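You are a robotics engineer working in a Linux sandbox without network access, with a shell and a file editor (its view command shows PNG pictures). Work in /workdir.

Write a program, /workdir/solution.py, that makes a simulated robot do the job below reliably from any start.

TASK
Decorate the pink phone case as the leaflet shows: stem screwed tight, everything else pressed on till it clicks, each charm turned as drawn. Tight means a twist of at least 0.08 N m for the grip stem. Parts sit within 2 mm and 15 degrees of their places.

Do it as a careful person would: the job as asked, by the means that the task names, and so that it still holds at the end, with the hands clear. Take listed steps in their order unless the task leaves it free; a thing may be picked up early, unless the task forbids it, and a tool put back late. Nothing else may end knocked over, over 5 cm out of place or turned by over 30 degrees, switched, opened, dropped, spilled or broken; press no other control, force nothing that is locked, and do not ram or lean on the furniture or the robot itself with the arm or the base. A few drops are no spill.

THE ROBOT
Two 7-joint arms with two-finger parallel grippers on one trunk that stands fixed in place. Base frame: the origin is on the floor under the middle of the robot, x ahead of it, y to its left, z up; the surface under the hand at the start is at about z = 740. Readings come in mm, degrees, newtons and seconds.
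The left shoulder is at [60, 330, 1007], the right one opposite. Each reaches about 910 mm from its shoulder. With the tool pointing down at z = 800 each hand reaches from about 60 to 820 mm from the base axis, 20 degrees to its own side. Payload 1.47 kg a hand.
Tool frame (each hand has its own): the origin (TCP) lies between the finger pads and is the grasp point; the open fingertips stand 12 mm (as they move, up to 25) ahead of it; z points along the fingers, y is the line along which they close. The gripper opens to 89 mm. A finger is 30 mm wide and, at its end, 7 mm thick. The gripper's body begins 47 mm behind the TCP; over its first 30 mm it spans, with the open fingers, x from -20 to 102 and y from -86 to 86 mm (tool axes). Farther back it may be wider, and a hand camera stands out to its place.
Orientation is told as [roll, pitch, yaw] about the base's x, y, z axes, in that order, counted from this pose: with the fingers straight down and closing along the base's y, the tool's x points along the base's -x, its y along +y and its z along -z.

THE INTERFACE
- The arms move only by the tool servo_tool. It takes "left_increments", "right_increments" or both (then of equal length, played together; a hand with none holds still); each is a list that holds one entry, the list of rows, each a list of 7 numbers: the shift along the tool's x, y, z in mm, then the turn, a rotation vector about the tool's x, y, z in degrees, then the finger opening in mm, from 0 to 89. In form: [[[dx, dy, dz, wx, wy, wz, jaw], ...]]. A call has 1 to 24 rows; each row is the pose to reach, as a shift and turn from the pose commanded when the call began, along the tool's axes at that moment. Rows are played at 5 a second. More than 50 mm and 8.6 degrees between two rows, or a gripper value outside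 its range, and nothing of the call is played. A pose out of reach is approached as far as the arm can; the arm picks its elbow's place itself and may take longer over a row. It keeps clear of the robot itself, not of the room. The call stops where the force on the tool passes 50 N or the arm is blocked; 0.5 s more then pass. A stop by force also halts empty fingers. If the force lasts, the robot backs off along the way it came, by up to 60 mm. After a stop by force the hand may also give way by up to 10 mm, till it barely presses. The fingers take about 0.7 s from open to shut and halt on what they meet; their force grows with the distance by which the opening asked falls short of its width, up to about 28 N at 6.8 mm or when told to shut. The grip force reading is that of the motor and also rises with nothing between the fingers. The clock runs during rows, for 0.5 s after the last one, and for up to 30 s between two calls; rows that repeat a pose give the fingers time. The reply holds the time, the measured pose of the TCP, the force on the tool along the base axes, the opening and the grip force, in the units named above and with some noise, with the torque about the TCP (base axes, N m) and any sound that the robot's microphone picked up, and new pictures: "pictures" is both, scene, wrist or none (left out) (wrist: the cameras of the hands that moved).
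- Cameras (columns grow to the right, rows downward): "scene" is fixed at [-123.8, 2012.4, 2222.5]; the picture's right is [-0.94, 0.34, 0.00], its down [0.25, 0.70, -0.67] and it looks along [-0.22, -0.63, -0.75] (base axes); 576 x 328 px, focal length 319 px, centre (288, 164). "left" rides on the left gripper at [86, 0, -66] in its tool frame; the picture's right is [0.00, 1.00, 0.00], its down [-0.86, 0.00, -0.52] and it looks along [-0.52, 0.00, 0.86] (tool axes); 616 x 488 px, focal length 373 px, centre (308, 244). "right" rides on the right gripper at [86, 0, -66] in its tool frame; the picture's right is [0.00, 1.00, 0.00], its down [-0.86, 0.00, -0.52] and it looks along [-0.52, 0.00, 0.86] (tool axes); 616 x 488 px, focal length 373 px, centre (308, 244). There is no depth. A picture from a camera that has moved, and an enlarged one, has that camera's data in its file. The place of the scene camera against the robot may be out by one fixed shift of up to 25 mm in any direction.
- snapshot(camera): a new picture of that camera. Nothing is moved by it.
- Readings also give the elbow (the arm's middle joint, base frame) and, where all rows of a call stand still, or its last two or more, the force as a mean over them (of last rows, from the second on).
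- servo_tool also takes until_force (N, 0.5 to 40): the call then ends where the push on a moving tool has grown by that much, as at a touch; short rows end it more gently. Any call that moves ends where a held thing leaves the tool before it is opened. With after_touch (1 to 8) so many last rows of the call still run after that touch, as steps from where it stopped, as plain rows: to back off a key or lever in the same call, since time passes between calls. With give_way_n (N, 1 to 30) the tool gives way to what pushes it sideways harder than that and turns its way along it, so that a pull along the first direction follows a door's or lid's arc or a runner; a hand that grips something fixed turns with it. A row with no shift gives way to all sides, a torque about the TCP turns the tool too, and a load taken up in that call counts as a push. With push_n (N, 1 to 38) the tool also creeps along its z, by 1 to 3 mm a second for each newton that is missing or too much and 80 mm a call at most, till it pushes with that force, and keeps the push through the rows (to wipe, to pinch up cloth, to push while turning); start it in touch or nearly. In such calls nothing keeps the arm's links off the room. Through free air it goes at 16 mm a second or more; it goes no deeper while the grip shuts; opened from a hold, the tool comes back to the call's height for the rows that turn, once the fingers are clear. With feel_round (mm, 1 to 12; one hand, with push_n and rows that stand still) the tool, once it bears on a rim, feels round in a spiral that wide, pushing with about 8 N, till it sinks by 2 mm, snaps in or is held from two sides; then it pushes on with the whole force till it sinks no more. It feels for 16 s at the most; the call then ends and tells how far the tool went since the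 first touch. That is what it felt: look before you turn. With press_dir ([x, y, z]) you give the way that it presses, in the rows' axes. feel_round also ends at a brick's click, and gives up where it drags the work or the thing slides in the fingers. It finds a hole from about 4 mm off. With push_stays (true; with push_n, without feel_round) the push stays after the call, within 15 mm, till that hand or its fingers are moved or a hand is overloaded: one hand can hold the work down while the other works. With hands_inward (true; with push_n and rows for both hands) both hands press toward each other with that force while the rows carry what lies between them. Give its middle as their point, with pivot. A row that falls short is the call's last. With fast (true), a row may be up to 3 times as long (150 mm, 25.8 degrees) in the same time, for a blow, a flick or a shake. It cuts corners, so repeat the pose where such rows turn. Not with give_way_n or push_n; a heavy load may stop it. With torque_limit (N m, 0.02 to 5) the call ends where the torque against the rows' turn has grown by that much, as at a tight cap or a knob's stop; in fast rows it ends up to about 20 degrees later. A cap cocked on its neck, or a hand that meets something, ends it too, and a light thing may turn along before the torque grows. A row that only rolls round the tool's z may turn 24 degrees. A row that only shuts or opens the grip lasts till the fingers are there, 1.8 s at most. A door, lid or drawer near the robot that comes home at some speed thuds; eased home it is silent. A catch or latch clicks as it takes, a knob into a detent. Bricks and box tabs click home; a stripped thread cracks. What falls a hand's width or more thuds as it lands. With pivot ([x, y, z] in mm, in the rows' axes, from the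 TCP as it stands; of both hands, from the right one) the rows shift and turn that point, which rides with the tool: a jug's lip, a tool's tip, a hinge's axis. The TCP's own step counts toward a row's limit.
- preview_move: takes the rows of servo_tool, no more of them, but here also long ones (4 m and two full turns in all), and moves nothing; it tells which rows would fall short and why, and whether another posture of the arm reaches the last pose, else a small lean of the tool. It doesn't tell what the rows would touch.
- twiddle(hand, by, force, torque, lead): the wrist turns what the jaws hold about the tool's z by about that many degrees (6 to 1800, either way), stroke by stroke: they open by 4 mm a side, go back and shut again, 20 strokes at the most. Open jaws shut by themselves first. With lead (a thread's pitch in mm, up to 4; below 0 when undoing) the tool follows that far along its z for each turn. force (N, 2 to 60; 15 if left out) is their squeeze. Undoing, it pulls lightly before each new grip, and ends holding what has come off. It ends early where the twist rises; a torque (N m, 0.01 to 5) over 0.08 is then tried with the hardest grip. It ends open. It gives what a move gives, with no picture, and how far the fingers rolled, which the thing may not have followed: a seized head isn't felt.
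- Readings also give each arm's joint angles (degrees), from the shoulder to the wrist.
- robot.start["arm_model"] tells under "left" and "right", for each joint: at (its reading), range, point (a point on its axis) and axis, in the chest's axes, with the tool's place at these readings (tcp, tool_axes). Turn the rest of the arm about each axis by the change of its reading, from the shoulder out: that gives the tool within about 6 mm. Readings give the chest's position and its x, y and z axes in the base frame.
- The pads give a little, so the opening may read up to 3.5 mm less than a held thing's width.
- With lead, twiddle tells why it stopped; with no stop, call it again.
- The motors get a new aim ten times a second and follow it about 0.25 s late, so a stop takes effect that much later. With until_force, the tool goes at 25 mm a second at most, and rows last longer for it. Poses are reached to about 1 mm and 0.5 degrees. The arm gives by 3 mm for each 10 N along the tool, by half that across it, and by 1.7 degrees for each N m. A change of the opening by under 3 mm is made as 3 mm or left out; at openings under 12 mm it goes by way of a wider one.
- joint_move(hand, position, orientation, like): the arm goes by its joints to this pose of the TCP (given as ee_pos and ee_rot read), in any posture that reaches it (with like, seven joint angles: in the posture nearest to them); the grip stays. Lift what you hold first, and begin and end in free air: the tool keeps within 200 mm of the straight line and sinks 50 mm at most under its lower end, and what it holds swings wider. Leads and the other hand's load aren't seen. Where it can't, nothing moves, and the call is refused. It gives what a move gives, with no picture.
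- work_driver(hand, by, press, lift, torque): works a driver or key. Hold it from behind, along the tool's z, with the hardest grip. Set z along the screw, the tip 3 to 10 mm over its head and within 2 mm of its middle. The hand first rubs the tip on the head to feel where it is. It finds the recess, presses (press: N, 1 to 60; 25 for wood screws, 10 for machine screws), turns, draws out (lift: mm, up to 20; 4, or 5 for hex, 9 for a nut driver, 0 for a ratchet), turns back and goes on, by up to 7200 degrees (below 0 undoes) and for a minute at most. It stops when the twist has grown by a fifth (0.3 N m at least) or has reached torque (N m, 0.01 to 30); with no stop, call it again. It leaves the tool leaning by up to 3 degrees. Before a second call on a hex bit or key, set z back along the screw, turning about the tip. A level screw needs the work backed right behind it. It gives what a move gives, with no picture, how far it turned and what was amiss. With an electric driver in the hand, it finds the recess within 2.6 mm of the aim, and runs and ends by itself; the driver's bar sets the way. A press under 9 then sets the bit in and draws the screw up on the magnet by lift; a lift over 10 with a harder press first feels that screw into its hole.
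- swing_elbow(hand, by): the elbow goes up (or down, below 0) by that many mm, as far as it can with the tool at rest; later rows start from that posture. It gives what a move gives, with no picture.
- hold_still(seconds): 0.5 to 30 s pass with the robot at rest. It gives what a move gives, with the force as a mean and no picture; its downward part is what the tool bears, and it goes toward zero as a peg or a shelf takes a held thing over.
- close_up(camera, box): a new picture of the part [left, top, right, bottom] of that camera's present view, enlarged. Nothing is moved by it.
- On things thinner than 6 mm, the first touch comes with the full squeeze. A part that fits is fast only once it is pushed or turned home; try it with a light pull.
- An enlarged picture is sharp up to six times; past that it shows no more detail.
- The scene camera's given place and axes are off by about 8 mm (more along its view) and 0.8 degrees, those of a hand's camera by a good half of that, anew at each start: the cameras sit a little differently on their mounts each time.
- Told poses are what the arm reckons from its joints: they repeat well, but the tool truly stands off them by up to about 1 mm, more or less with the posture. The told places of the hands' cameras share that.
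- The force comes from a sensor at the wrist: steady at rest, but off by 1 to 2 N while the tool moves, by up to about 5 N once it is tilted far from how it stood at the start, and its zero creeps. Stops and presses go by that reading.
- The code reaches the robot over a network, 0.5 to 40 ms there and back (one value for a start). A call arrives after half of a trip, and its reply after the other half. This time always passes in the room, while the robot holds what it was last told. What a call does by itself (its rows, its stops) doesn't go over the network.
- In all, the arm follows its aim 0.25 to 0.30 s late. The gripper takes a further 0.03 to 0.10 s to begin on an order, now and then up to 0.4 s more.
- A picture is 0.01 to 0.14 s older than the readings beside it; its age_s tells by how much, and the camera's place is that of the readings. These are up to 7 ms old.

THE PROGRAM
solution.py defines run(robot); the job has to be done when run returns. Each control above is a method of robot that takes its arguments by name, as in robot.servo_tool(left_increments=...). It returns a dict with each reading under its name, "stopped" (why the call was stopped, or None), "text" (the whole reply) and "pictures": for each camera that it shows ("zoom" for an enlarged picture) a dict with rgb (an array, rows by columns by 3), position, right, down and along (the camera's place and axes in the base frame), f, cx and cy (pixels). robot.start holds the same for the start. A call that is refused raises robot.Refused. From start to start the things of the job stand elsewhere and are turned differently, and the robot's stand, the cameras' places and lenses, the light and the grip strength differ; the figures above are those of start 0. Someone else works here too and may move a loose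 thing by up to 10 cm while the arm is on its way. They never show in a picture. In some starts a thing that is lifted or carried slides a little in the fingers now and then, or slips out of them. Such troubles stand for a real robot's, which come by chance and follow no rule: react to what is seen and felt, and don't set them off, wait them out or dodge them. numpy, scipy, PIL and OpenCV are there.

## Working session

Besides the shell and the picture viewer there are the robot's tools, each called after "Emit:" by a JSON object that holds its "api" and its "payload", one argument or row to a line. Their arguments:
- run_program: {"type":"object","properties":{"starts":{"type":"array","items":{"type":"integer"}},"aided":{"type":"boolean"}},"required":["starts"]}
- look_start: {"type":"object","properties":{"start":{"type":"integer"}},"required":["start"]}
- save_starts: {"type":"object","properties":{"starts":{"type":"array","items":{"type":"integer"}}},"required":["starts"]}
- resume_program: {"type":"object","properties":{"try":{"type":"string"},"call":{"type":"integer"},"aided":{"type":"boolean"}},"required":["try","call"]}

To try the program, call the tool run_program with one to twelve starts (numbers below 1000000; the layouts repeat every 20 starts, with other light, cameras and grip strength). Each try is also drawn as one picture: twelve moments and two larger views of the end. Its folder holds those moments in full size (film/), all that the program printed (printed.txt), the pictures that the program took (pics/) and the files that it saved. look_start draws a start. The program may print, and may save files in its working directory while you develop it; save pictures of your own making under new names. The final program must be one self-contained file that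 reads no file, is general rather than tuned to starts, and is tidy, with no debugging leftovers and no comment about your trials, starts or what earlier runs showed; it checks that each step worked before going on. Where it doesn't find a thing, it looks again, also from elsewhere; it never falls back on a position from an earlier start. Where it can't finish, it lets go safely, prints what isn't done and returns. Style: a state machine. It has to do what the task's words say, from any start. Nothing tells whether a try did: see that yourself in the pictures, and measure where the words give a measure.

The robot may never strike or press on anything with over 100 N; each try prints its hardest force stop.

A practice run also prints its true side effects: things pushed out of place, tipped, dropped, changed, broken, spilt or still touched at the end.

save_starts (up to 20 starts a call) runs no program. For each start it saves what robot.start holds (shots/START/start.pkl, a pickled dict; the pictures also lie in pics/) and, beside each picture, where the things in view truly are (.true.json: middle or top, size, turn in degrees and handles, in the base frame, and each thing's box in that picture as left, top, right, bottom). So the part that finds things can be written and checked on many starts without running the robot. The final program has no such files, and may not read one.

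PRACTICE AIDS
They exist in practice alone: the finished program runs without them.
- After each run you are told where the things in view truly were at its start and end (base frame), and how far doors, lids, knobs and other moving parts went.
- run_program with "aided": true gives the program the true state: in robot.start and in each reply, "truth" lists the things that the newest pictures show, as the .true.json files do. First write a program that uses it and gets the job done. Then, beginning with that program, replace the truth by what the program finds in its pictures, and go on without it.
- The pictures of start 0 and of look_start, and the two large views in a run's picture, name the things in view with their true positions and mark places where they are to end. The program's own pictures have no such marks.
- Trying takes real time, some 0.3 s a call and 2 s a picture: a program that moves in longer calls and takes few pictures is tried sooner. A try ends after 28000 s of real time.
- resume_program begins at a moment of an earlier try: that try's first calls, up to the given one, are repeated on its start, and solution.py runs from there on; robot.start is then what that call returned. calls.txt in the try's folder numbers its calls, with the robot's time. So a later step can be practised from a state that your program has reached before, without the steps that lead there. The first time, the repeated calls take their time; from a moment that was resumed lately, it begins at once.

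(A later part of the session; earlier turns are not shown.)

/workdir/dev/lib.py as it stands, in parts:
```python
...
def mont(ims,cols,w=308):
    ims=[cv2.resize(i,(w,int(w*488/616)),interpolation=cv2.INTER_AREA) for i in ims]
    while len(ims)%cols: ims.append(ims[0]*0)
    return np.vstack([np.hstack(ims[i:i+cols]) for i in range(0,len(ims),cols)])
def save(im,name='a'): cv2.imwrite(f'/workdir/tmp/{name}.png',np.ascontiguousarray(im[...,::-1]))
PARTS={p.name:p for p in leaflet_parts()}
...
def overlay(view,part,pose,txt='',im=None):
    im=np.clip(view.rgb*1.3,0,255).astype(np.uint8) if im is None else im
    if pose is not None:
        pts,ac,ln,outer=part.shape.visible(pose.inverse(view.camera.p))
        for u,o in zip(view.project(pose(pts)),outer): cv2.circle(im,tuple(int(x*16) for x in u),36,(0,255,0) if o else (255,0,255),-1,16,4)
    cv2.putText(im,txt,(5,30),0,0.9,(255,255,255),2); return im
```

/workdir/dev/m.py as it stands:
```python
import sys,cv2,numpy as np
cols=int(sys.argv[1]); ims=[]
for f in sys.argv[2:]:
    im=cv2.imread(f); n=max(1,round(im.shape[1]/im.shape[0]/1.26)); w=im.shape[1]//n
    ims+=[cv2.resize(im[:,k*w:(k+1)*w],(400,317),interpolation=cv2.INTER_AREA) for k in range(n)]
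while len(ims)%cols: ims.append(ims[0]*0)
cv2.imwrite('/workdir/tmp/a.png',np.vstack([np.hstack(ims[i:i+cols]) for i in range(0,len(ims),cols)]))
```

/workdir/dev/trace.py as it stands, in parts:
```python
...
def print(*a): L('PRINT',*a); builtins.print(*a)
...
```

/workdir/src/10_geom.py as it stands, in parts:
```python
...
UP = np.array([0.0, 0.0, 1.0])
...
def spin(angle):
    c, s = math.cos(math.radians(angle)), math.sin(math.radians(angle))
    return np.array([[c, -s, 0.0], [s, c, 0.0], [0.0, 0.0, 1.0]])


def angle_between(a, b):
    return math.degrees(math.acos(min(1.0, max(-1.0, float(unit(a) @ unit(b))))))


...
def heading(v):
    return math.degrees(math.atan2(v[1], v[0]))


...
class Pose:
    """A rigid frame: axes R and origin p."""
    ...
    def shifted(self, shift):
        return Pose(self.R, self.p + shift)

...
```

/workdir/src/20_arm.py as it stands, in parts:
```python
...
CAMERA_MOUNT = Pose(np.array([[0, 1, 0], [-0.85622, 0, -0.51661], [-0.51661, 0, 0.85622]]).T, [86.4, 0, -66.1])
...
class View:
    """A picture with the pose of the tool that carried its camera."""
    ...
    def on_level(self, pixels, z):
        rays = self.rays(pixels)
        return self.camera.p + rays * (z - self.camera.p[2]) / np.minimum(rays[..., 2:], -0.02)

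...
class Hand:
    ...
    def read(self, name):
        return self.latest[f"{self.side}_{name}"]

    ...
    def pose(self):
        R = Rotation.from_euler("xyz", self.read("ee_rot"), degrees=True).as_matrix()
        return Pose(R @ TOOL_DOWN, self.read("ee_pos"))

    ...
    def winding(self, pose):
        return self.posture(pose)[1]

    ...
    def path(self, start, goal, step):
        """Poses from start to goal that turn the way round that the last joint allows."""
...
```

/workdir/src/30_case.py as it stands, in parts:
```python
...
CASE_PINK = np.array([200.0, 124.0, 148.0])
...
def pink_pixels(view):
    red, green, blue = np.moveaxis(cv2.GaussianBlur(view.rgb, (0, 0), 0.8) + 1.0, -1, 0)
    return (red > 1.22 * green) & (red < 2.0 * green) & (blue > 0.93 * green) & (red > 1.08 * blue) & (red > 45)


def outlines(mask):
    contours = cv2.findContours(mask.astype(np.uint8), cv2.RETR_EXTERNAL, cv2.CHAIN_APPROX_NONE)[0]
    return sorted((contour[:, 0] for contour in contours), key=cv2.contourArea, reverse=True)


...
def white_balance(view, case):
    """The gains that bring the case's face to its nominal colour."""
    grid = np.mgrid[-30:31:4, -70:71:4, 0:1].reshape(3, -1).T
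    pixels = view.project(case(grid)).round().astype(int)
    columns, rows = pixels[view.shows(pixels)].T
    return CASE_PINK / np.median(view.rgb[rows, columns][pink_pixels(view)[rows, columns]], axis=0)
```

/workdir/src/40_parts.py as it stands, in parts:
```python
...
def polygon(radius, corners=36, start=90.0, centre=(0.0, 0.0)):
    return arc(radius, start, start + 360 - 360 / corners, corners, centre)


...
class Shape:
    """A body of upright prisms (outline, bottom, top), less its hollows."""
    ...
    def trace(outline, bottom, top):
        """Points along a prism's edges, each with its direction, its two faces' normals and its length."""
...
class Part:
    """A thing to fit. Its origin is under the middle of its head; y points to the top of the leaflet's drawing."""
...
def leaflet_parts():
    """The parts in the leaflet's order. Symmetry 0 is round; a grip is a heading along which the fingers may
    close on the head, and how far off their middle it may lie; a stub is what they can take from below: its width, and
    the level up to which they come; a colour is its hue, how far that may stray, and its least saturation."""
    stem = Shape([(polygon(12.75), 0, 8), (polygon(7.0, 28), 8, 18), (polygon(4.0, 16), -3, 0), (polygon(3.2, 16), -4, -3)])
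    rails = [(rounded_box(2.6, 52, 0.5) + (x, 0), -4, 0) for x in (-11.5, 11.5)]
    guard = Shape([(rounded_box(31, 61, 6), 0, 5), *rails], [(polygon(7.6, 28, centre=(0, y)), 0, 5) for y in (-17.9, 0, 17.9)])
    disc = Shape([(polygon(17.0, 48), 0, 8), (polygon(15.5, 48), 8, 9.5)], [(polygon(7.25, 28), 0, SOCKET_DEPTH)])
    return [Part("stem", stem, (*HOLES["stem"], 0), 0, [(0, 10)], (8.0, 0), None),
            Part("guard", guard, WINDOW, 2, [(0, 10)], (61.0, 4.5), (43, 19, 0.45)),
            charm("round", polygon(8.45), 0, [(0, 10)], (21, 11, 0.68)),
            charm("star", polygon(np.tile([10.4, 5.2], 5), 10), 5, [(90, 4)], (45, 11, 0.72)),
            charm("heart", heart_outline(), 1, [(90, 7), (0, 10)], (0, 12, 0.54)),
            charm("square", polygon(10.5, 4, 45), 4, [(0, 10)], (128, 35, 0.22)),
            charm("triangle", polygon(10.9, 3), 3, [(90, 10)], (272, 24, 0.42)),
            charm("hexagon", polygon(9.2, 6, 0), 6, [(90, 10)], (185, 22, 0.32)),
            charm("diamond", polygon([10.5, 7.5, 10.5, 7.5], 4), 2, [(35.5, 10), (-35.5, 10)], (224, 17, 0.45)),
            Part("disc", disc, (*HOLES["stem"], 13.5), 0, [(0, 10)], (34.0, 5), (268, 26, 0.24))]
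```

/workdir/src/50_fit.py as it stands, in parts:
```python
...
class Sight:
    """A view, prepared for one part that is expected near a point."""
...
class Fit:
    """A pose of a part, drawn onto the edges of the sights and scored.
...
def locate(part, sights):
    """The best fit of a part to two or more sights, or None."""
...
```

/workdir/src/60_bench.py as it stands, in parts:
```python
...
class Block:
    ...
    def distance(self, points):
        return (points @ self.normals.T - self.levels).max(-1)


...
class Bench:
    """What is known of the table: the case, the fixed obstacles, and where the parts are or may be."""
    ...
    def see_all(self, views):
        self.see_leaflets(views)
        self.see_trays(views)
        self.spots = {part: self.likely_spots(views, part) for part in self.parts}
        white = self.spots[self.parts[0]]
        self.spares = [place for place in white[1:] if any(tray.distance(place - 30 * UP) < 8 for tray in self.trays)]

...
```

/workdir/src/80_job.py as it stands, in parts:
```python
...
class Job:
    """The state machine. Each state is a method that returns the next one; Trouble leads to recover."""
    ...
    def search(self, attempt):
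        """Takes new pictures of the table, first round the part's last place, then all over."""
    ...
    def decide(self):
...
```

View /workdir/tmp/a.png

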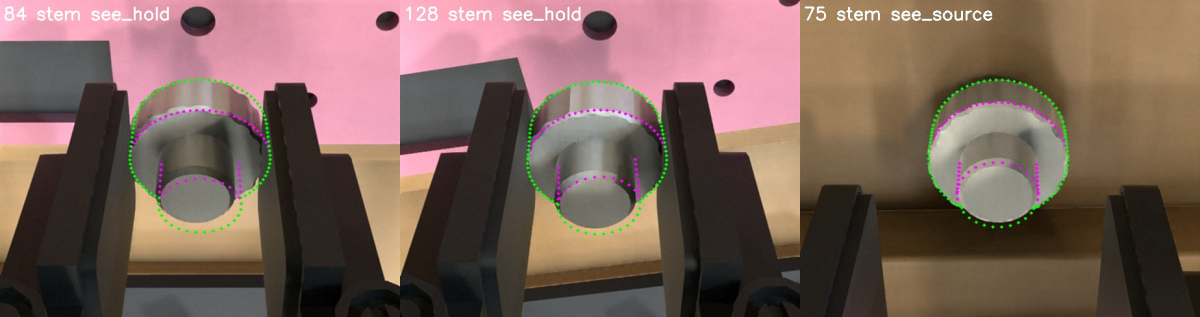

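View /workdir/runs/039_start99/film.png

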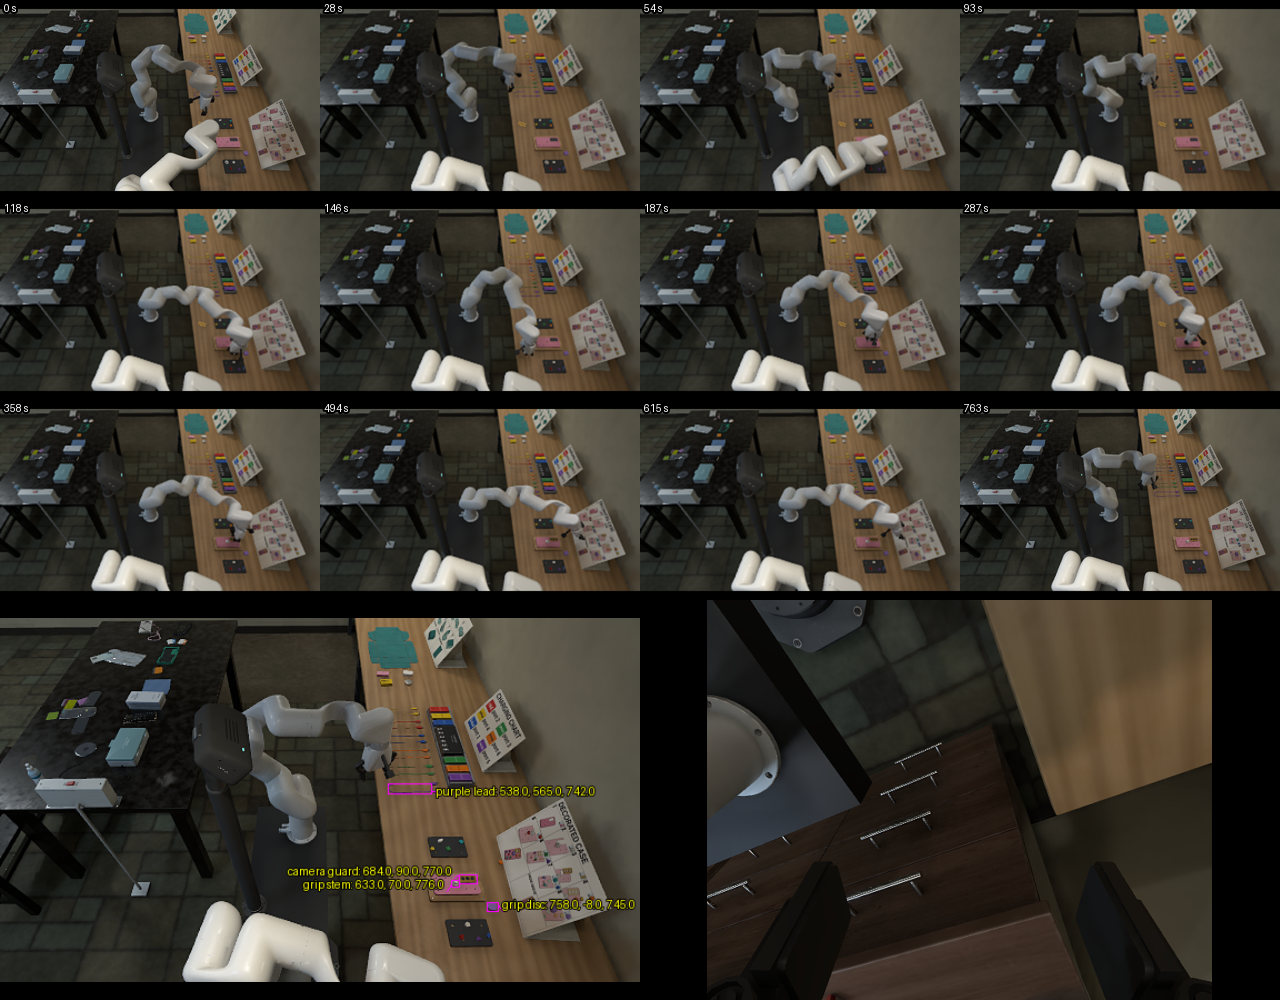

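```bash
cd /workdir && cat dev/lib.py; ls runs/039_start99/pics | grep -i zoom | head -30 | tr '\n' ' '; grep -h "fit see_hold" -A0 runs/03[349]_*/trace.txt | wc -l; for f in runs/03[3489]_*/trace.txt; do awk '/== gauge|== insert/{p=$NF} /fit see_hold/{for(i=1;i<=NF;i++) if($i=="out") print p,$(i+1)}' $f; done | sort | awk '{a[$1]=a[$1]" "$2} END{for(k in a) print k,a[k]}' | cut -c1-200
```

```text
import pickle,glob,time,sys
for _f in sorted(glob.glob('/workdir/src/*.py')): exec(compile(open(_f).read(),_f,'exec'))
np.set_printoptions(suppress=True,linewidth=200,precision=2)
def V(d,mount=CAMERA_MOUNT): return View(d,Pose(d['R'],d['p']),mount)
def mont(ims,cols,w=308):
    ims=[cv2.resize(i,(w,int(w*488/616)),interpolation=cv2.INTER_AREA) for i in ims]
    while len(ims)%cols: ims.append(ims[0]*0)
    return np.vstack([np.hstack(ims[i:i+cols]) for i in range(0,len(ims),cols)])
def save(im,name='a'): cv2.imwrite(f'/workdir/tmp/{name}.png',np.ascontiguousarray(im[...,::-1]))
PARTS={p.name:p for p in leaflet_parts()}
TN={'stem':'grip stem','guard':'camera guard','disc':'grip disc'}
tn=lambda n: TN.get(n,n+' charm')
def overlay(view,part,pose,txt='',im=None):
    im=np.clip(view.rgb*1.3,0,255).astype(np.uint8) if im is None else im
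    if pose is not None:
        pts,ac,ln,outer=part.shape.visible(pose.inverse(view.camera.p))
        for u,o in zip(view.project(pose(pts)),outer): cv2.circle(im,tuple(int(x*16) for x in u),36,(0,255,0) if o else (255,0,255),-1,16,4)
    cv2.putText(im,txt,(5,30),0,0.9,(255,255,255),2); return im
046_zoom.json 046_zoom.png 048_zoom.json 048_zoom.png 051_zoom.json 051_zoom.png 068_zoom.json 068_zoom.png 071_zoom.json 071_zoom.png 083_zoom.json 083_zoom.png 085_zoom.json 085_zoom.png 092_zoom.json 092_zoom.png 102_zoom.json 102_zoom.png 110_zoom.json 110_zoom.png 118_zoom.json 118_zoom.png 136_zoom.json 136_zoom.png 138_zoom.json 138_zoom.png 144_zoom.json 144_zoom.png 154_zoom.json 154_zoom.png 517
star  0.60 0.61 0.63 0.64 0.64 0.64 0.65 0.66 0.67 0.68 0.71 0.72 0.72 0.73 0.74 0.74 0.75 0.76 0.78 0.79 0.80 0.80 0.81 0.85
hexagon  0.55 0.67 0.67 0.70 0.70 0.71 0.71 0.72 0.72 0.73 0.74 0.74 0.75 0.79 0.80 0.81 0.82 0.82 0.82 0.83 0.86 0.89
square  0.65 0.65 0.66 0.66 0.69 0.70 0.72 0.72 0.74 0.76 0.77 0.77 0.78 0.79 0.79 0.79 0.80 0.82 0.86 0.86 0.86 0.88 0.89 0.91
guard  0.68 0.69 0.70 0.72 0.72 0.73 0.73 0.73 0.74 0.74 0.74 0.74 0.75 0.75 0.75 0.75 0.75 0.76 0.76 0.76 0.77 0.78 0.78 0.82 0.83 0.83 0.84 0.85 0.85 0.87 0.87 0.87 0.88 0.90
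round  0.68 0.70 0.72 0.72 0.73 0.73 0.73 0.74 0.77 0.78 0.78 0.79 0.80 0.81 0.82 0.86 0.87 0.87 0.88 0.88 0.90 0.90 0.91 0.92
diamond  0.66 0.67 0.68 0.69 0.70 0.70 0.71 0.73 0.73 0.73 0.75 0.75 0.75 0.76 0.77 0.77 0.80 0.81 0.82 0.83 0.84 0.88
heart  0.71 0.76 0.76 0.77 0.78 0.78 0.80 0.80 0.81 0.81 0.81 0.83 0.83 0.85 0.85 0.85 0.85 0.85 0.87 0.87 0.88 0.91 0.92 0.93
disc  0.75 0.76 0.78 0.78 0.79 0.79 0.79 0.80 0.81 0.81 0.81 0.82 0.82 0.82 0.83 0.83 0.83 0.83 0.84 0.84 0.85 0.87
triangle  0.66 0.67 0.68 0.68 0.71 0.72 0.73 0.74 0.74 0.74 0.75 0.75 0.76 0.77 0.77 0.79 0.79 0.80 0.81 0.81 0.84 0.85
stem  0.37 0.37 0.39 0.45 0.45 0.45 0.46 0.46 0.47 0.48 0.48 0.49 0.49 0.50 0.50 0.52 0.52 0.52 0.52 0.53 0.53 0.53 0.53 0.53 0.53 0.54 0.54 0.54 0.54 0.55 0.55 0.55 0.56 0.56 0.56 0.56 0.56 0.56 0.57
```

```bash
cd /workdir && cat runs/039_start99/pics/102_zoom.json | cut -c1-600; python3 - <<'E'
import cv2,numpy as np
ims=[cv2.imread('runs/039_start99/pics/%s_zoom.png'%n) for n in ('046','051','102','085')]
ims=[np.clip(i*1.5,0,255).astype(np.uint8) for i in ims]
cv2.imwrite('tmp/a.png',np.vstack([np.hstack(ims[:2]),np.hstack(ims[2:])]))
E
```

```text
{"position": [633.7, -15.7, 904.5], "right": [-1.0, 0.005, 0.0005], "down": [0.0046, 0.8563, 0.5165], "along": [0.0021, 0.5165, -0.8563], "f": 972.5, "cx": 315.8, "cy": 31.3, "age_s": 0.022}
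```

View /workdir/tmp/a.png

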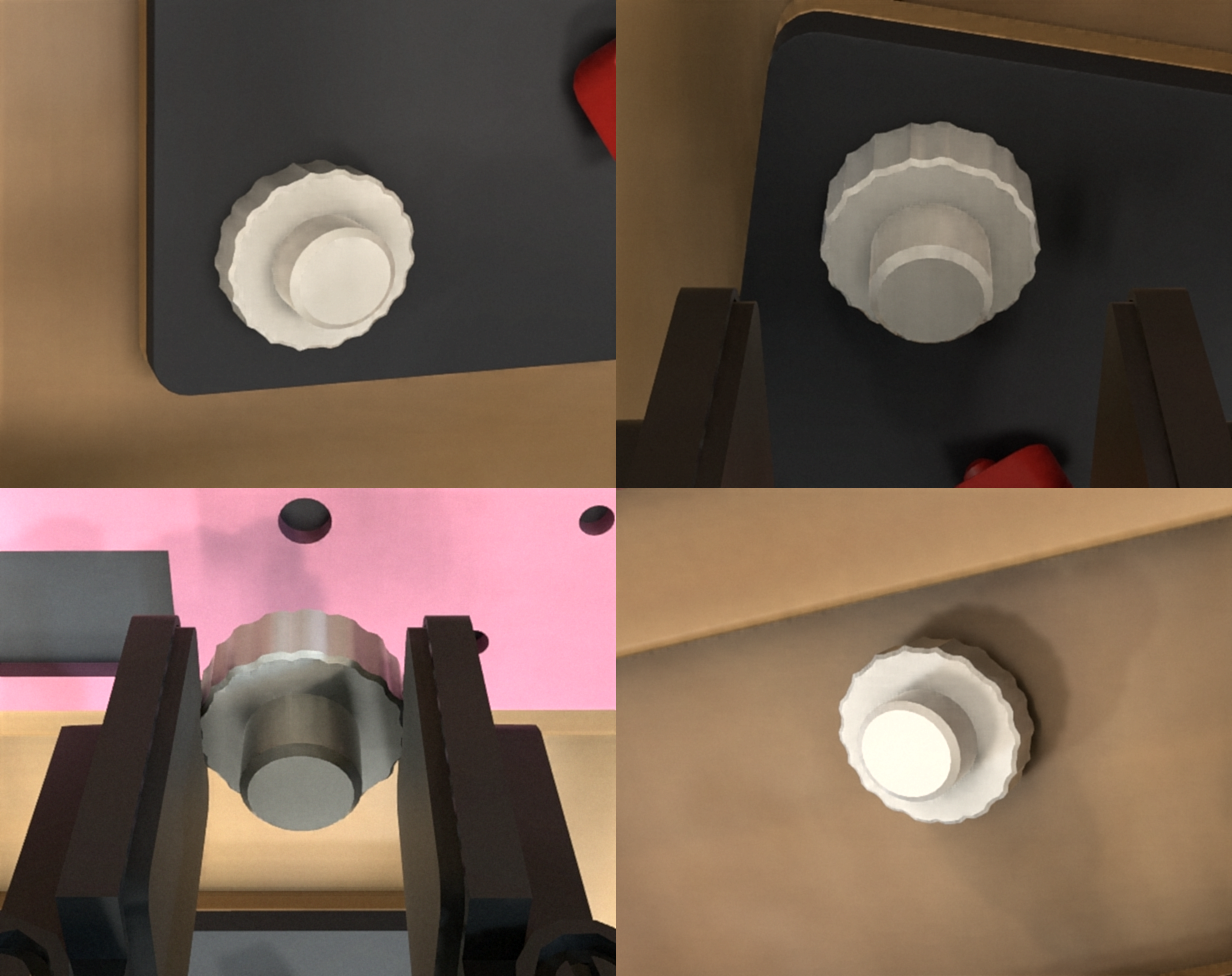

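```bash
cd /workdir && cat > tmp/stem_t.py <<'E'
exec(open('/workdir/dev/lib.py').read())
import json,os
def load(fn):
    j=json.load(open(fn[:-4]+'.json')); rgb=cv2.imread(fn)[...,::-1]
    cam=Pose(np.array([j['right'],j['down'],j['along']]).T,j['position'])
    return View(dict(rgb=rgb,f=j['f'],cx=j['cx'],cy=j['cy']),cam@CAMERA_MOUNT.inverse,CAMERA_MOUNT)
cases=[]
for d in sorted(glob.glob('runs/034_*'))+['runs/039_start99']:
    zs=sorted(glob.glob(d+'/pics/*_zoom.png')); k=0
    fits=[l for l in open(d+'/trace.txt') if ' fit ' in l][:5]
    tags=[l.split()[2] for l in fits]
    if '039' in d: cases.append((d,'see_hold',d+'/pics/102_zoom.png',809.6)); continue
    if tags!=['inspect','see_source','see_hold','see_hold','check']: continue
    for l,z in zip(fits[1:],zs[2:6]):
        p=[float(x) for x in re.search(r'\[(.*?)\]',l).group(1).split()]
        cases.append((d,l.split()[2],z,p[2]))
def mk(top,ch,kch,R=12.75):
    pr=[(polygon(R),kch,8-kch),(polygon(7.0,28),8-kch,top-ch)]
    if ch: pr.append((polygon(7.0-ch,28),top-ch,top))
    return Part('stem',Shape(pr+[(polygon(4.0,16),-3,kch),(polygon(3.2,16),-4,-3)]),(0,-5,0),0,[(0,10)],(8,0),None)
models={'old':mk(18,0,0),'ch.8':mk(18,.8,0),'ch.8k.3':mk(18,.8,.3),'ch.8k.5':mk(18,.8,.5),'17.2k.3':mk(17.2,0,.3),'ch1k.3':mk(18,1,.3),'ch1k.4r':mk(18,1,.4,12.6)}
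res={}
for d,tag,z,zz in cases:
    v=load(z)
    for n,part in models.items():
        mid=v.on_level(v.size/2,zz+(7 if tag!='check' else 0)); P=Pose(np.eye(3),[mid[0],mid[1],zz]); s=Sight(v,part,P.p)
        F=max((Fit(part,[s],P.shifted((x,y,0)),(P,np.eye(3),(1.5,1.5,2,5,5,.05))) for x,y in [(0,0),*polygon(2.5,4)]),key=lambda f:f.score)
        res.setdefault((tag,n),[]).append((F.outline,F.score,F.pose.tilt,F.amiss))
for (tag,n),r in sorted(res.items()): r=np.array(r); print(tag,n,len(r),'mean',r.mean(0),'min out %.2f'%r[:,0].min())
E
python3 tmp/stem_t.py
```

```text
check 17.2k.3 10 mean [0.61 5.86 1.97 0.05] min out 0.36
check ch.8 10 mean [ 0.61 25.27  1.51  0.05] min out 0.34
check ch.8k.3 10 mean [ 0.61 22.61  1.82  0.05] min out 0.33
check ch.8k.5 10 mean [ 0.6  19.81  2.13  0.05] min out 0.32
check ch1k.3 10 mean [ 0.62 26.28  2.14  0.06] min out 0.33
check ch1k.4r 10 mean [ 0.57 25.54  2.53  0.06] min out 0.32
check old 10 mean [0.59 2.48 1.88 0.05] min out 0.36
see_hold 17.2k.3 21 mean [  0.5  -70.16   1.96   0.16] min out 0.34
see_hold ch.8 21 mean [  0.51 -57.58   1.48   0.17] min out 0.31
see_hold ch.8k.3 21 mean [  0.52 -60.83   1.66   0.17] min out 0.33
see_hold ch.8k.5 21 mean [  0.52 -63.93   1.63   0.18] min out 0.28
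see_hold ch1k.3 21 mean [  0.54 -55.89   1.78   0.17] min out 0.31
see_hold ch1k.4r 21 mean [  0.53 -55.65   1.52   0.17] min out 0.31
see_hold old 21 mean [  0.49 -70.96   1.96   0.17] min out 0.32
see_source 17.2k.3 10 mean [0.63 6.35 1.73 0.05] min out 0.36
see_source ch.8 10 mean [ 0.64 27.79  1.37  0.05] min out 0.35
see_source ch.8k.3 10 mean [ 0.64 25.24  1.65  0.04] min out 0.35
see_source ch.8k.5 10 mean [ 0.63 22.51  1.82  0.04] min out 0.31
see_source ch1k.3 10 mean [ 0.64 26.44  1.99  0.05] min out 0.33
see_source ch1k.4r 10 mean [ 0.59 25.2   2.2   0.06] min out 0.31
see_source old 10 mean [0.63 6.19 1.81 0.04] min out 0.40
```

```bash
cd /workdir && python3 - <<'E'
s=open('tmp/stem_t.py').read()
s=s.replace("    v=load(z)\n","""    v=load(z); n0=int(os.path.basename(z)[:3])
    ws=[f for f in glob.glob(d+'/pics/*.png') if f.endswith(('left.png','right.png')) and int(os.path.basename(f)[:3])>n0-3]
    w=load(min(ws,key=lambda f:int(os.path.basename(f)[:3]))); o=outlines(pink_pixels(w))[0]; m=cv2.fillPoly(np.zeros(w.rgb.shape[:2],np.uint8),[o],1)>0
    v.gains=np.float32(CASE_PINK/np.median(w.rgb[m&pink_pixels(w)],axis=0))
""")
s=s.replace("        res.setdefault","        if n in('old','ch1k.3') and tag=='see_hold': ims.append(overlay(v,part,F.pose,'%s %.2f'%(n,F.outline)))\n        res.setdefault").replace("res={}","res={}; ims=[]")
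s+="\nsave(mont(ims[0::4]+ims[1::4],6,256))\n"
open('tmp/stem_t.py','w').write(s)
E
python3 tmp/stem_t.py
```

```text
check 17.2k.3 10 mean [0.61 8.75 1.85 0.03] min out 0.34
check ch.8 10 mean [ 0.62 29.25  1.6   0.04] min out 0.27
check ch.8k.3 10 mean [ 0.6  27.33  1.84  0.04] min out 0.21
check ch.8k.5 10 mean [ 0.59 24.43  1.99  0.04] min out 0.17
check ch1k.3 10 mean [ 0.63 30.84  2.26  0.05] min out 0.33
check ch1k.4r 10 mean [ 0.59 31.65  2.43  0.03] min out 0.35
check old 10 mean [0.61 5.49 2.13 0.04] min out 0.33
see_hold 17.2k.3 21 mean [  0.51 -66.92   2.07   0.13] min out 0.30
see_hold ch.8 21 mean [  0.52 -51.39   1.53   0.13] min out 0.31
see_hold ch.8k.3 21 mean [  0.53 -54.61   1.77   0.13] min out 0.31
see_hold ch.8k.5 21 mean [  0.53 -56.89   1.83   0.13] min out 0.30
see_hold ch1k.3 21 mean [  0.55 -50.29   1.89   0.13] min out 0.29
see_hold ch1k.4r 21 mean [  0.53 -48.79   1.64   0.13] min out 0.32
see_hold old 21 mean [  0.49 -66.44   1.9    0.13] min out 0.29
see_source 17.2k.3 10 mean [0.64 9.57 1.63 0.04] min out 0.36
see_source ch.8 10 mean [ 0.63 33.39  1.38  0.04] min out 0.35
see_source ch.8k.3 10 mean [ 0.62 30.09  1.59  0.04] min out 0.35
see_source ch.8k.5 10 mean [ 0.63 27.31  1.67  0.04] min out 0.31
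see_source ch1k.3 10 mean [ 0.64 31.58  2.05  0.04] min out 0.34
see_source ch1k.4r 10 mean [ 0.6  30.7   2.    0.06] min out 0.31
see_source old 10 mean [ 0.64 10.63  1.88  0.03] min out 0.40
```

View /workdir/tmp/a.png

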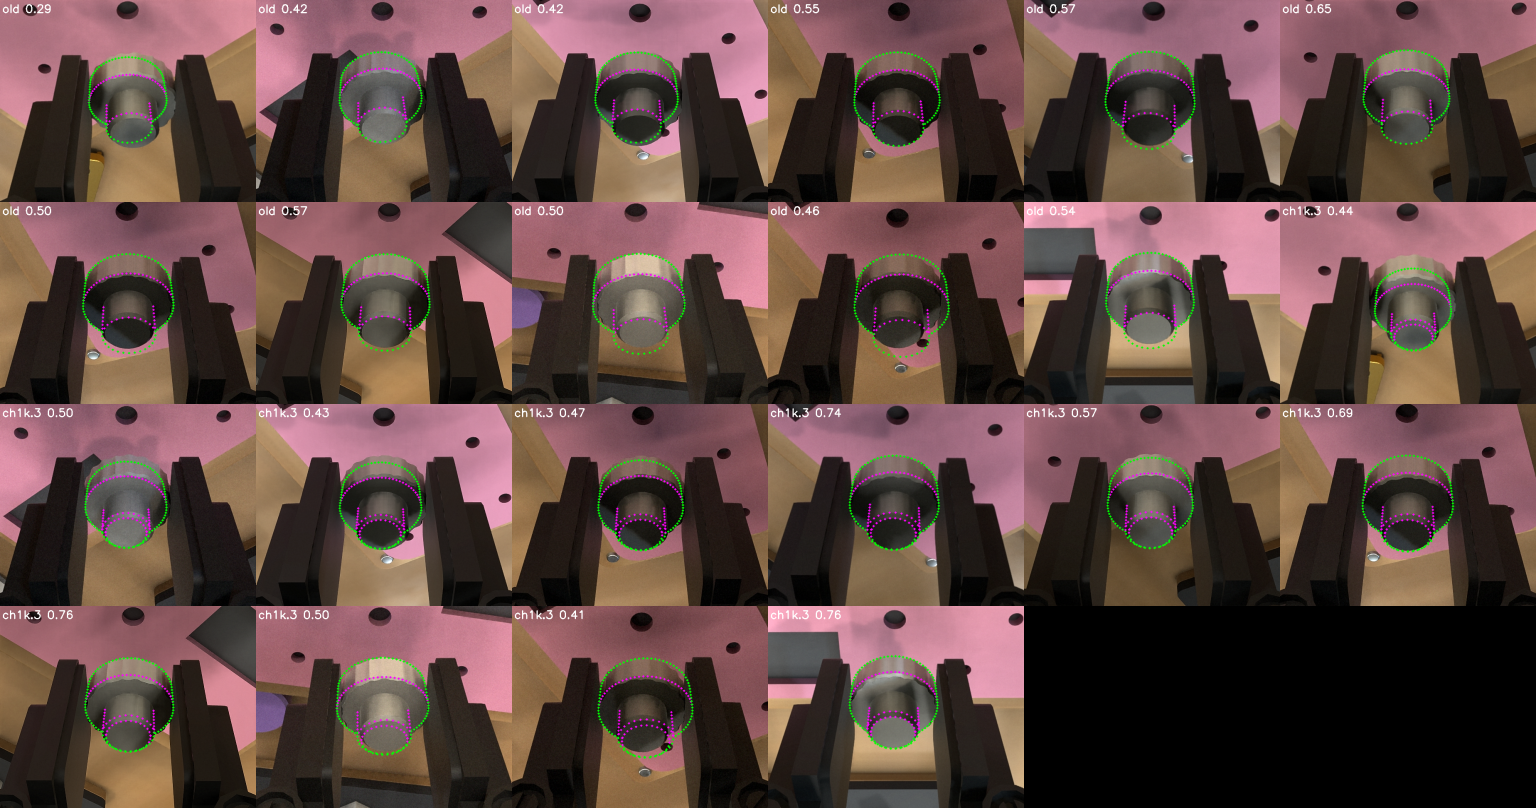

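```bash
cd /workdir && sed -i 's/P.shifted((x,y,0)),(P,np.eye(3),(1.5,1.5,2,5,5,.05))) for x,y in \[(0,0),\*polygon(2.5,4)\]/P.shifted((x,y,0)).shifted(k*unit(v.camera.p-P.p)),(P,np.eye(3),(1,1,2,8,8,8))) for x,y in [(0,0),*polygon(2.5,3)] for k in (-6,0,6)/' tmp/stem_t.py && sed -i "s/^models=.*/models={'old':mk(18,0,0),'ch.8':mk(18,.8,0),'ch.8k.3':mk(18,.8,.3),'ch1':mk(18,1,0),'ch1k.3':mk(18,1,.3),'ch1k.3r':mk(18,1,.3,12.85),'ch.8r':mk(18,.8,0,12.65)}/" tmp/stem_t.py && python3 tmp/stem_t.py
```

```text
check ch.8 10 mean [ 0.83 69.83  1.01  0.02] min out 0.75
check ch.8k.3 10 mean [ 0.83 61.46  1.2   0.02] min out 0.75
check ch.8r 10 mean [ 0.82 68.53  1.14  0.02] min out 0.73
check ch1 10 mean [ 0.85 72.73  1.18  0.02] min out 0.80
check ch1k.3 10 mean [ 0.85 63.06  1.19  0.02] min out 0.78
check ch1k.3r 10 mean [ 0.87 64.96  1.2   0.02] min out 0.79
check old 10 mean [ 0.74 23.4   1.95  0.02] min out 0.61
see_hold ch.8 21 mean [  0.74 -15.88   0.72   0.12] min out 0.66
see_hold ch.8k.3 21 mean [  0.69 -28.79   0.51   0.12] min out 0.57
see_hold ch.8r 21 mean [  0.72 -15.82   0.69   0.12] min out 0.65
see_hold ch1 21 mean [  0.75 -13.29   0.92   0.12] min out 0.67
see_hold ch1k.3 21 mean [  0.71 -25.77   0.82   0.12] min out 0.62
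see_hold ch1k.3r 21 mean [  0.72 -26.47   0.92   0.12] min out 0.63
see_hold old 21 mean [  0.6  -54.49   0.99   0.12] min out 0.41
see_source ch.8 10 mean [ 0.9  84.25  0.95  0.01] min out 0.86
see_source ch.8k.3 10 mean [ 0.89 73.18  0.98  0.01] min out 0.85
see_source ch.8r 10 mean [ 0.88 80.73  1.04  0.01] min out 0.84
see_source ch1 10 mean [ 0.92 86.74  1.02  0.01] min out 0.88
see_source ch1k.3 10 mean [ 0.91 77.48  1.09  0.01] min out 0.87
see_source ch1k.3r 10 mean [ 0.92 78.    1.02  0.01] min out 0.89
see_source old 10 mean [ 0.77 30.9   1.57  0.01] min out 0.66
```

```bash
cd /workdir && sed -i 's|    stem = Shape(\[(polygon(12.75), 0, 8), (polygon(7.0, 28), 8, 18), (polygon(4.0, 16), -3, 0), (polygon(3.2, 16), -4, -3)\])|    stem = Shape([(polygon(12.75), 0, 8), (polygon(7.0, 28), 8, 17), (polygon(6.0, 28), 17, 18),\n                  (polygon(4.0, 16), -3, 0), (polygon(3.2, 16), -4, -3)])|' src/40_parts.py && grep -n "stem = Shape" -A1 src/40_parts.py; cat tmp/mc.py; cat tmp/plan_t.py | head -50; sed -n 1,26p runs/039_start99/trace.txt | cut -c1-150 | grep -v "#"
```

```text
111:    stem = Shape([(polygon(12.75), 0, 8), (polygon(7.0, 28), 8, 17), (polygon(6.0, 28), 17, 18),
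112-                  (polygon(4.0, 16), -3, 0), (polygon(3.2, 16), -4, -3)])
exec(open('/workdir/dev/lib.py').read())
from scipy.spatial import ConvexHull
class Rb:
    start=pickle.load(open('/workdir/shots/0/start.pkl','rb')); Refused=ValueError
J=Job(Rb)
def stable(part):
    pts=part.shape.corners; com=part.shape.bulk.mean(0); h=ConvexHull(pts); out=[]
    for eq,sim in zip(h.equations,h.simplices):
        n=eq[:3]; q=com-(n@com+eq[3])*n; A=pts[sim].T
        w=np.linalg.lstsq(np.vstack([A,np.ones(3)]),np.r_[q,1],rcond=None)[0]
        if w.min()>-1e-6:
            t=angle_between(-n,UP); hh=-(n@com+eq[3])
            if not any(abs(t-a)<4 and abs(hh-b)<0.3 for a,b,_ in out): out.append((t,hh,swing(n,-UP)))
    return out
ST={p:stable(p) for p in J.parts}
rng=np.random.default_rng(int(sys.argv[1])); res={}
for it in range(int(sys.argv[2])):
    cx,cy=[(488,20),(588,-30),(638,70),(538,70)][rng.integers(4)]
    case=Pose(spin(-90),[cx,cy,769]); B=J.bench=Bench(case,J.parts)
    B.trays=[Block.box(Pose(spin(-90),[cx,cy+s*175,752]),TRAY_SIZE) for s in(1,-1)]
    k=rng.integers(10); part=J.part=J.parts[k]; B.seated=J.parts[:k]
    t,hh,R=ST[part][rng.integers(len(ST[part]))]
    R=spin(rng.uniform(0,360))@R; c=part.shape.corners@R.T; kind=['jigwall','traywall','ledge','case'][rng.integers(4)]; s=rng.choice([-1,1]); gap=rng.uniform(0,3)
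    ext=(-s*c[:,1]).max(); ext2=(s*c[:,1]).max()
    if kind=='jigwall': p=[cx+rng.uniform(-70,70),cy+s*(60+gap+ext),740]
    elif kind=='traywall': p=[cx+rng.uniform(-60,60),cy+s*(130-gap-ext2),740]
    elif kind=='ledge':
        p=[cx+rng.uniform(-70,70),cy+s*(40.5+gap+ext),756]
        if abs(p[1]+(R@part.shape.middle)[1]-cy)>58: continue
    else: p=[cx+rng.uniform(-75,75),cy+rng.uniform(-33,33),769]
    pose=Pose(R,np.array(p)-c[:,2].min()*UP)
    if kind=='case' and len(B.seated) and Room(B.blocks(without=part)[5:])(pose(part.shape.points))<0: continue
    B.poses={part:pose}; J.plan=None; J.tries=1; t0=time.time()
    try: J.decide()
    except Trouble: pass
    res.setdefault(kind,[]).append(J.plan is None)
    if J.plan is None: print('NONE',it,part.name,'T%.0f'%t,kind,'gap %.1f'%gap,(pose.p-case.p).round(),'%.0fs'%(time.time()-t0),flush=True)
print({k:(sum(v),len(v)) for k,v in res.items()})
exec(open('/workdir/dev/lib.py').read())
from scipy.spatial import ConvexHull
class Rb:
    start=pickle.load(open('/workdir/shots/0/start.pkl','rb')); Refused=ValueError
J=Job(Rb); case=Pose(spin(-90),[488,20,769]); J.bench=Bench(case,J.parts)
J.bench.trays=[Block.box(Pose(spin(-90),[488,20+s*175,752]),TRAY_SIZE) for s in(1,-1)]
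def stable(part):
    pts=part.shape.corners; com=part.shape.bulk.mean(0); h=ConvexHull(pts); out=[]
    for eq,sim in zip(h.equations,h.simplices):
        n=eq[:3]; q=com-(n@com+eq[3])*n; A=pts[sim].T
        w=np.linalg.lstsq(np.vstack([A,np.ones(3)]),np.r_[q,1],rcond=None)[0]
        if w.min()>-1e-6:
            t=angle_between(-n,UP); hh=-(n@com+eq[3])
            if not any(abs(t-a)<4 and abs(hh-b)<0.3 for a,b,_ in out): out.append((t,hh,swing(n,-UP)))
    return out
rng=np.random.default_rng(int(sys.argv[1]))
for part in J.parts:
    J.part=part
    for t,hh,R in stable(part):
        if t<5: continue
        line='%-8s T%3.0f h%.1f:'%(part.name,t,hh)
        for k in range(4):
            R2=spin(rng.uniform(0,360))@R; c=part.shape.corners@R2.T
            xy=np.array([[330,0],[488,20+62+(-c[:,1].min())],[488-104-c[:,0].max(),40],[470,20-95]][k])
            J.bench.poses={part:Pose(R2,[*xy,740-c[:,2].min()])}; t0=time.time()
            J.plan=None
            try: J.decide()
            except Trouble: pass
            p=J.plan
            line+=' | '+('%s %s %s lean%d->T%d w%.0f'%(p.hand.side[0],p.then.__name__[:4],p.grip.stance,angle_between((p.source@p.grip.tool).R[:,2],-UP),p.target.tilt,p.grip.width) if p else 'NONE')+' %.0fs'%(time.time()-t0)
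        print(line,flush=True)
   0.0 == survey 
  24.3  mount [-4.41  1.44  1.29] case [639.39  70.25 768.52]
  44.1  mount [ 1.63 -0.64 -2.22] case [638.97  70.76 769.15]
  44.1 == find stem
```

```bash
cd /workdir && cat > tmp/far.py <<'E'
exec(open('/workdir/dev/lib.py').read())
import json,os
def load(fn):
    j=json.load(open(fn[:-4]+'.json')); rgb=cv2.imread(fn)[...,::-1]
    cam=Pose(np.array([j['right'],j['down'],j['along']]).T,j['position'])
    return View(dict(rgb=rgb,f=j['f'],cx=j['cx'],cy=j['cy']),cam@CAMERA_MOUNT.inverse,CAMERA_MOUNT)
class Rb:
    start=pickle.load(open('/workdir/shots/0/start.pkl','rb')); Refused=ValueError
J=Job(Rb); case=Pose(spin(-90),[639,70,769]); B=J.bench=Bench(case,J.parts)
vs=[load('runs/039_start99/pics/'+n+'.png') for n in ('002_left','004_right','006_left','008_right')]
for v in vs: v.gains=np.float32(white_balance(v,case))
B.see_all(vs)
for l in B.leaflets: print(heading(l.normals[0]),l.levels[[0,3,6,9,13]],'dist',l.distance(np.array([841,172,746.])))
B.seated=J.parts[:2]
for x,y in eval(sys.argv[1]):
  for k in eval(sys.argv[2]):
    part=J.part=J.parts[k]; B.poses={part:Pose(np.eye(3),[x,y,744])}; J.tries=1; J.plan=None; t0=time.time()
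    try: J.decide()
    except Trouble as e: pass
    p=J.plan
    print(x,y,part.name,('%s %s %s lean%d w%.0f'%(p.hand.side[0],p.then.__name__[:4],p.grip.stance,angle_between((p.source@p.grip.tool).R[:,2],-UP),p.hand.winding(p.source@p.grip.tool)) if p else 'NONE'),'%.0fs'%(time.time()-t0))
E
python3 tmp/far.py "[(841,172),(820,172),(800,172),(830,0)]" "[2]"; ls runs/039_start99/pics | sed -n 110,130p | tr '\n' ' '; python3 dev/m.py 2 runs/039_start99/f259_round_inspect.jpg
```

```text
-3.500000000000001 [1047.05  350.81 -832.05   40.63 -258.65] dist 5.987935911124595
-4.5 [1049.47  149.3  -834.47   56.57 -260.64] dist 88.15049203411016
-3.500000000000001 [1045.01  349.98 -830.01   78.02 -256.98] dist 4.320175072094372
-3.0000000000000004 [1052.62  352.23 -837.62   76.41 -263.22] dist 8.985837274460806
841 172 round NONE 16s
820 172 round l gaug (-16, 0) lean15 w331 8s
800 172 round l gaug (10, 0) lean9 w188 7s
830 0 round NONE 15s
239_left.png 240_zoom.json 240_zoom.png 242_zoom.json 242_zoom.png 244_zoom.json 244_zoom.png 246_zoom.json 246_zoom.png 259_zoom.json 259_zoom.png 263_left.json 263_left.png 265_left.json 265_left.png 267_zoom.json 267_zoom.png 269_zoom.json 269_zoom.png 271_zoom.json 271_zoom.png 
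```

View /workdir/tmp/a.png

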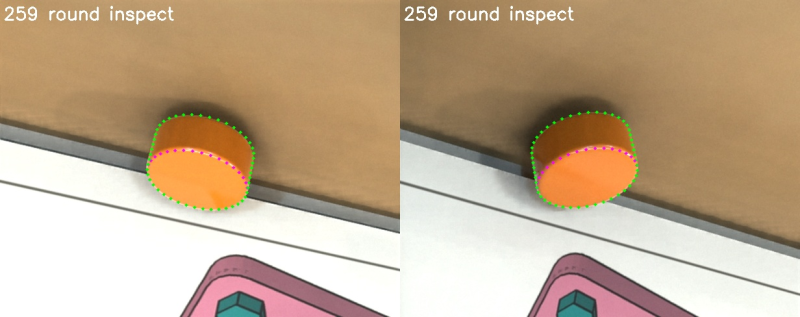

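```bash
cd /workdir && cat >> dev/lib.py <<'E'
import json,os
def load(fn,gains=(1,1,1)):
    j=json.load(open(fn[:-4]+'.json')); rgb=cv2.imread(fn)[...,::-1]
    cam=Pose(np.array([j['right'],j['down'],j['along']]).T,j['position'])
    return View(dict(rgb=rgb,f=j['f'],cx=j['cx'],cy=j['cy']),cam@CAMERA_MOUNT.inverse,CAMERA_MOUNT,gains)
def gains_of(fn):
    w=load(fn); o=outlines(pink_pixels(w))[0]; m=cv2.fillPoly(np.zeros(w.rgb.shape[:2],np.uint8),[o],1)>0
    return np.float32(CASE_PINK/np.median(w.rgb[m&pink_pixels(w)],axis=0))
E
python3 - <<'E'
exec(open('/workdir/dev/lib.py').read())
for f in sorted(glob.glob('runs/039_start85/pics/*_zoom.png')):
    v=load(f); p=v.on_level(v.size/2,750)
    if np.linalg.norm(p[:2]-(465,-40))<15 and int(os.path.basename(f)[:3])>550: print(f,p)
print(sorted(glob.glob('runs/039_start85/pics/0[0-4]*[tf].png')))
E
sed -n 706,712p runs/039_start85/trace.txt | cut -c1-120; sed -n 731,736p runs/039_start85/trace.txt | cut -c1-120
```

```text
runs/039_start85/pics/672_zoom.png [472.03 -33.46 750.  ]
runs/039_start85/pics/674_zoom.png [471.48 -33.1  750.  ]
runs/039_start85/pics/701_zoom.png [472.79 -35.51 750.  ]
runs/039_start85/pics/703_zoom.png [471.42 -34.27 750.  ]
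runs/039_start85/pics/758_zoom.png [472.31 -32.01 750.  ]
runs/039_start85/pics/760_zoom.png [471.08 -33.27 750.  ]
runs/039_start85/pics/788_zoom.png [473.01 -33.93 750.  ]
runs/039_start85/pics/790_zoom.png [471.27 -34.7  750.  ]
runs/039_start85/pics/850_zoom.png [472.19 -32.91 750.  ]
runs/039_start85/pics/852_zoom.png [470.97 -32.88 750.  ]
['runs/039_start85/pics/000_left.png', 'runs/039_start85/pics/000_right.png', 'runs/039_start85/pics/002_left.png', 'runs/039_start85/pics/004_right.png', 'runs/039_start85/pics/006_left.png', 'runs/039_start85/pics/008_right.png', 'runs/039_start85/pics/014_left.png', 'runs/039_start85/pics/017_left.png', 'runs/039_start85/pics/019_left.png', 'runs/039_start85/pics/021_left.png', 'runs/039_start85/pics/024_left.png', 'runs/039_start85/pics/026_left.png', 'runs/039_start85/pics/031_right.png', 'runs/039_start85/pics/034_right.png', 'runs/039_start85/pics/036_right.png', 'runs/039_start85/pics/038_right.png', 'runs/039_start85/pics/041_right.png', 'runs/039_start85/pics/043_right.png']
1036.8    #613 l [ 340.2  400.4 1019.6] w100 E6 F [-0.8 -0.2  0. ] gap 88.4
1038.8    #614 r [ 366.1 -225.3 1051.7] w270 E4 F [-0.7  0.8 -0.4] gap 88.8
1041.2    #616 r [ 604.3 -226.8 1051. ] w266 E0 F [-0.7  0.6 -0.5] gap 88.8
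1044.1    #618 r [ 447.9 -102.7  836.1] w284 E-7 F [-0.6  0.6 -0.2] gap 88.8
1045.9    #620 r [543.7 -35.  836.2] w281 E-19 F [-0.7  0.8 -0.1] gap 88.8
1045.9  fit inspect [463.74 -33.   745.61] tilt 78.6 yaw 14.8 score -81 out 0.39 amiss 0.22 err [-2.8  5.3  0.3] T90
1050.0    #622 r [ 340.6 -400.1 1021.1] w260 E-29 F [-0.7  0.7 -0.1] gap 88.8
1076.6    #644 l [ 340.1  399.6 1019.7] w113 E28 F [-0.5 -0.1 -0.4] gap 88.4
1077.5    #645 l [ 340.2  399.6 1020.4] w113 E2 F [-0.7 -0.4 -0.2] gap 88.4
1080.7    #646 r [426.2 -92.7 836.1] w262 E-6 F [-0.3  0.6 -0.4] gap 88.8
1082.5    #648 r [540.3 -61.6 836.2] w264 E-26 F [-0.6  0.6 -0.4] gap 88.8
1082.5  fit inspect [465.1  -39.2  744.99] tilt 133.7 yaw -37.4 score -67 out 0.43 amiss 0.17 err [-2.   1.9 -1.6] T90
1085.9    #650 r [ 422.3 -102.6 1030.6] w331 E-1 F [-0.7  0.5 -0.3] gap 88.8
```

```bash
cd /workdir && cat > tmp/tri.py <<'E'
exec(open('/workdir/dev/lib.py').read())
d='runs/039_start85/pics/'; g=gains_of(d+'036_right.png'); part=PARTS['triangle']; ims=[]
for a,b in ((672,674),(701,703),(788,790)):
    S=[Sight(load(d+'%d_zoom.png'%n,g),part,np.array([468,-37,750.])) for n in (a,b)]
    t0=time.time(); F=locate(part,S); print(F.pose.p,F.pose.tilt,F.score,F.outline,F.amiss,time.time()-t0)
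    for s in S:
        e=cv2.cvtColor(np.uint8(127+127*s.evidence),cv2.COLOR_GRAY2RGB); e[s.blob[:,1],s.blob[:,0],0]=0
        ims+=[overlay(s.view,part,F.pose),e]
save(mont(ims,4,340))
E
python3 tmp/tri.py
```

```text
[470.65 -34.83 744.81] 53.70761368061315 -80.70041857958643 0.3879097802337041 0.10807600950118765 0.5296690464019775
[470.92 -37.31 749.67] 125.69617969412461 -99.15956352328753 0.3514760038113508 0.20491803278688525 0.3647739887237549
[471.47 -31.82 743.94] 54.246261824314466 -97.04066546616367 0.3937212618571573 0.18639798488664988 0.4108905792236328
```

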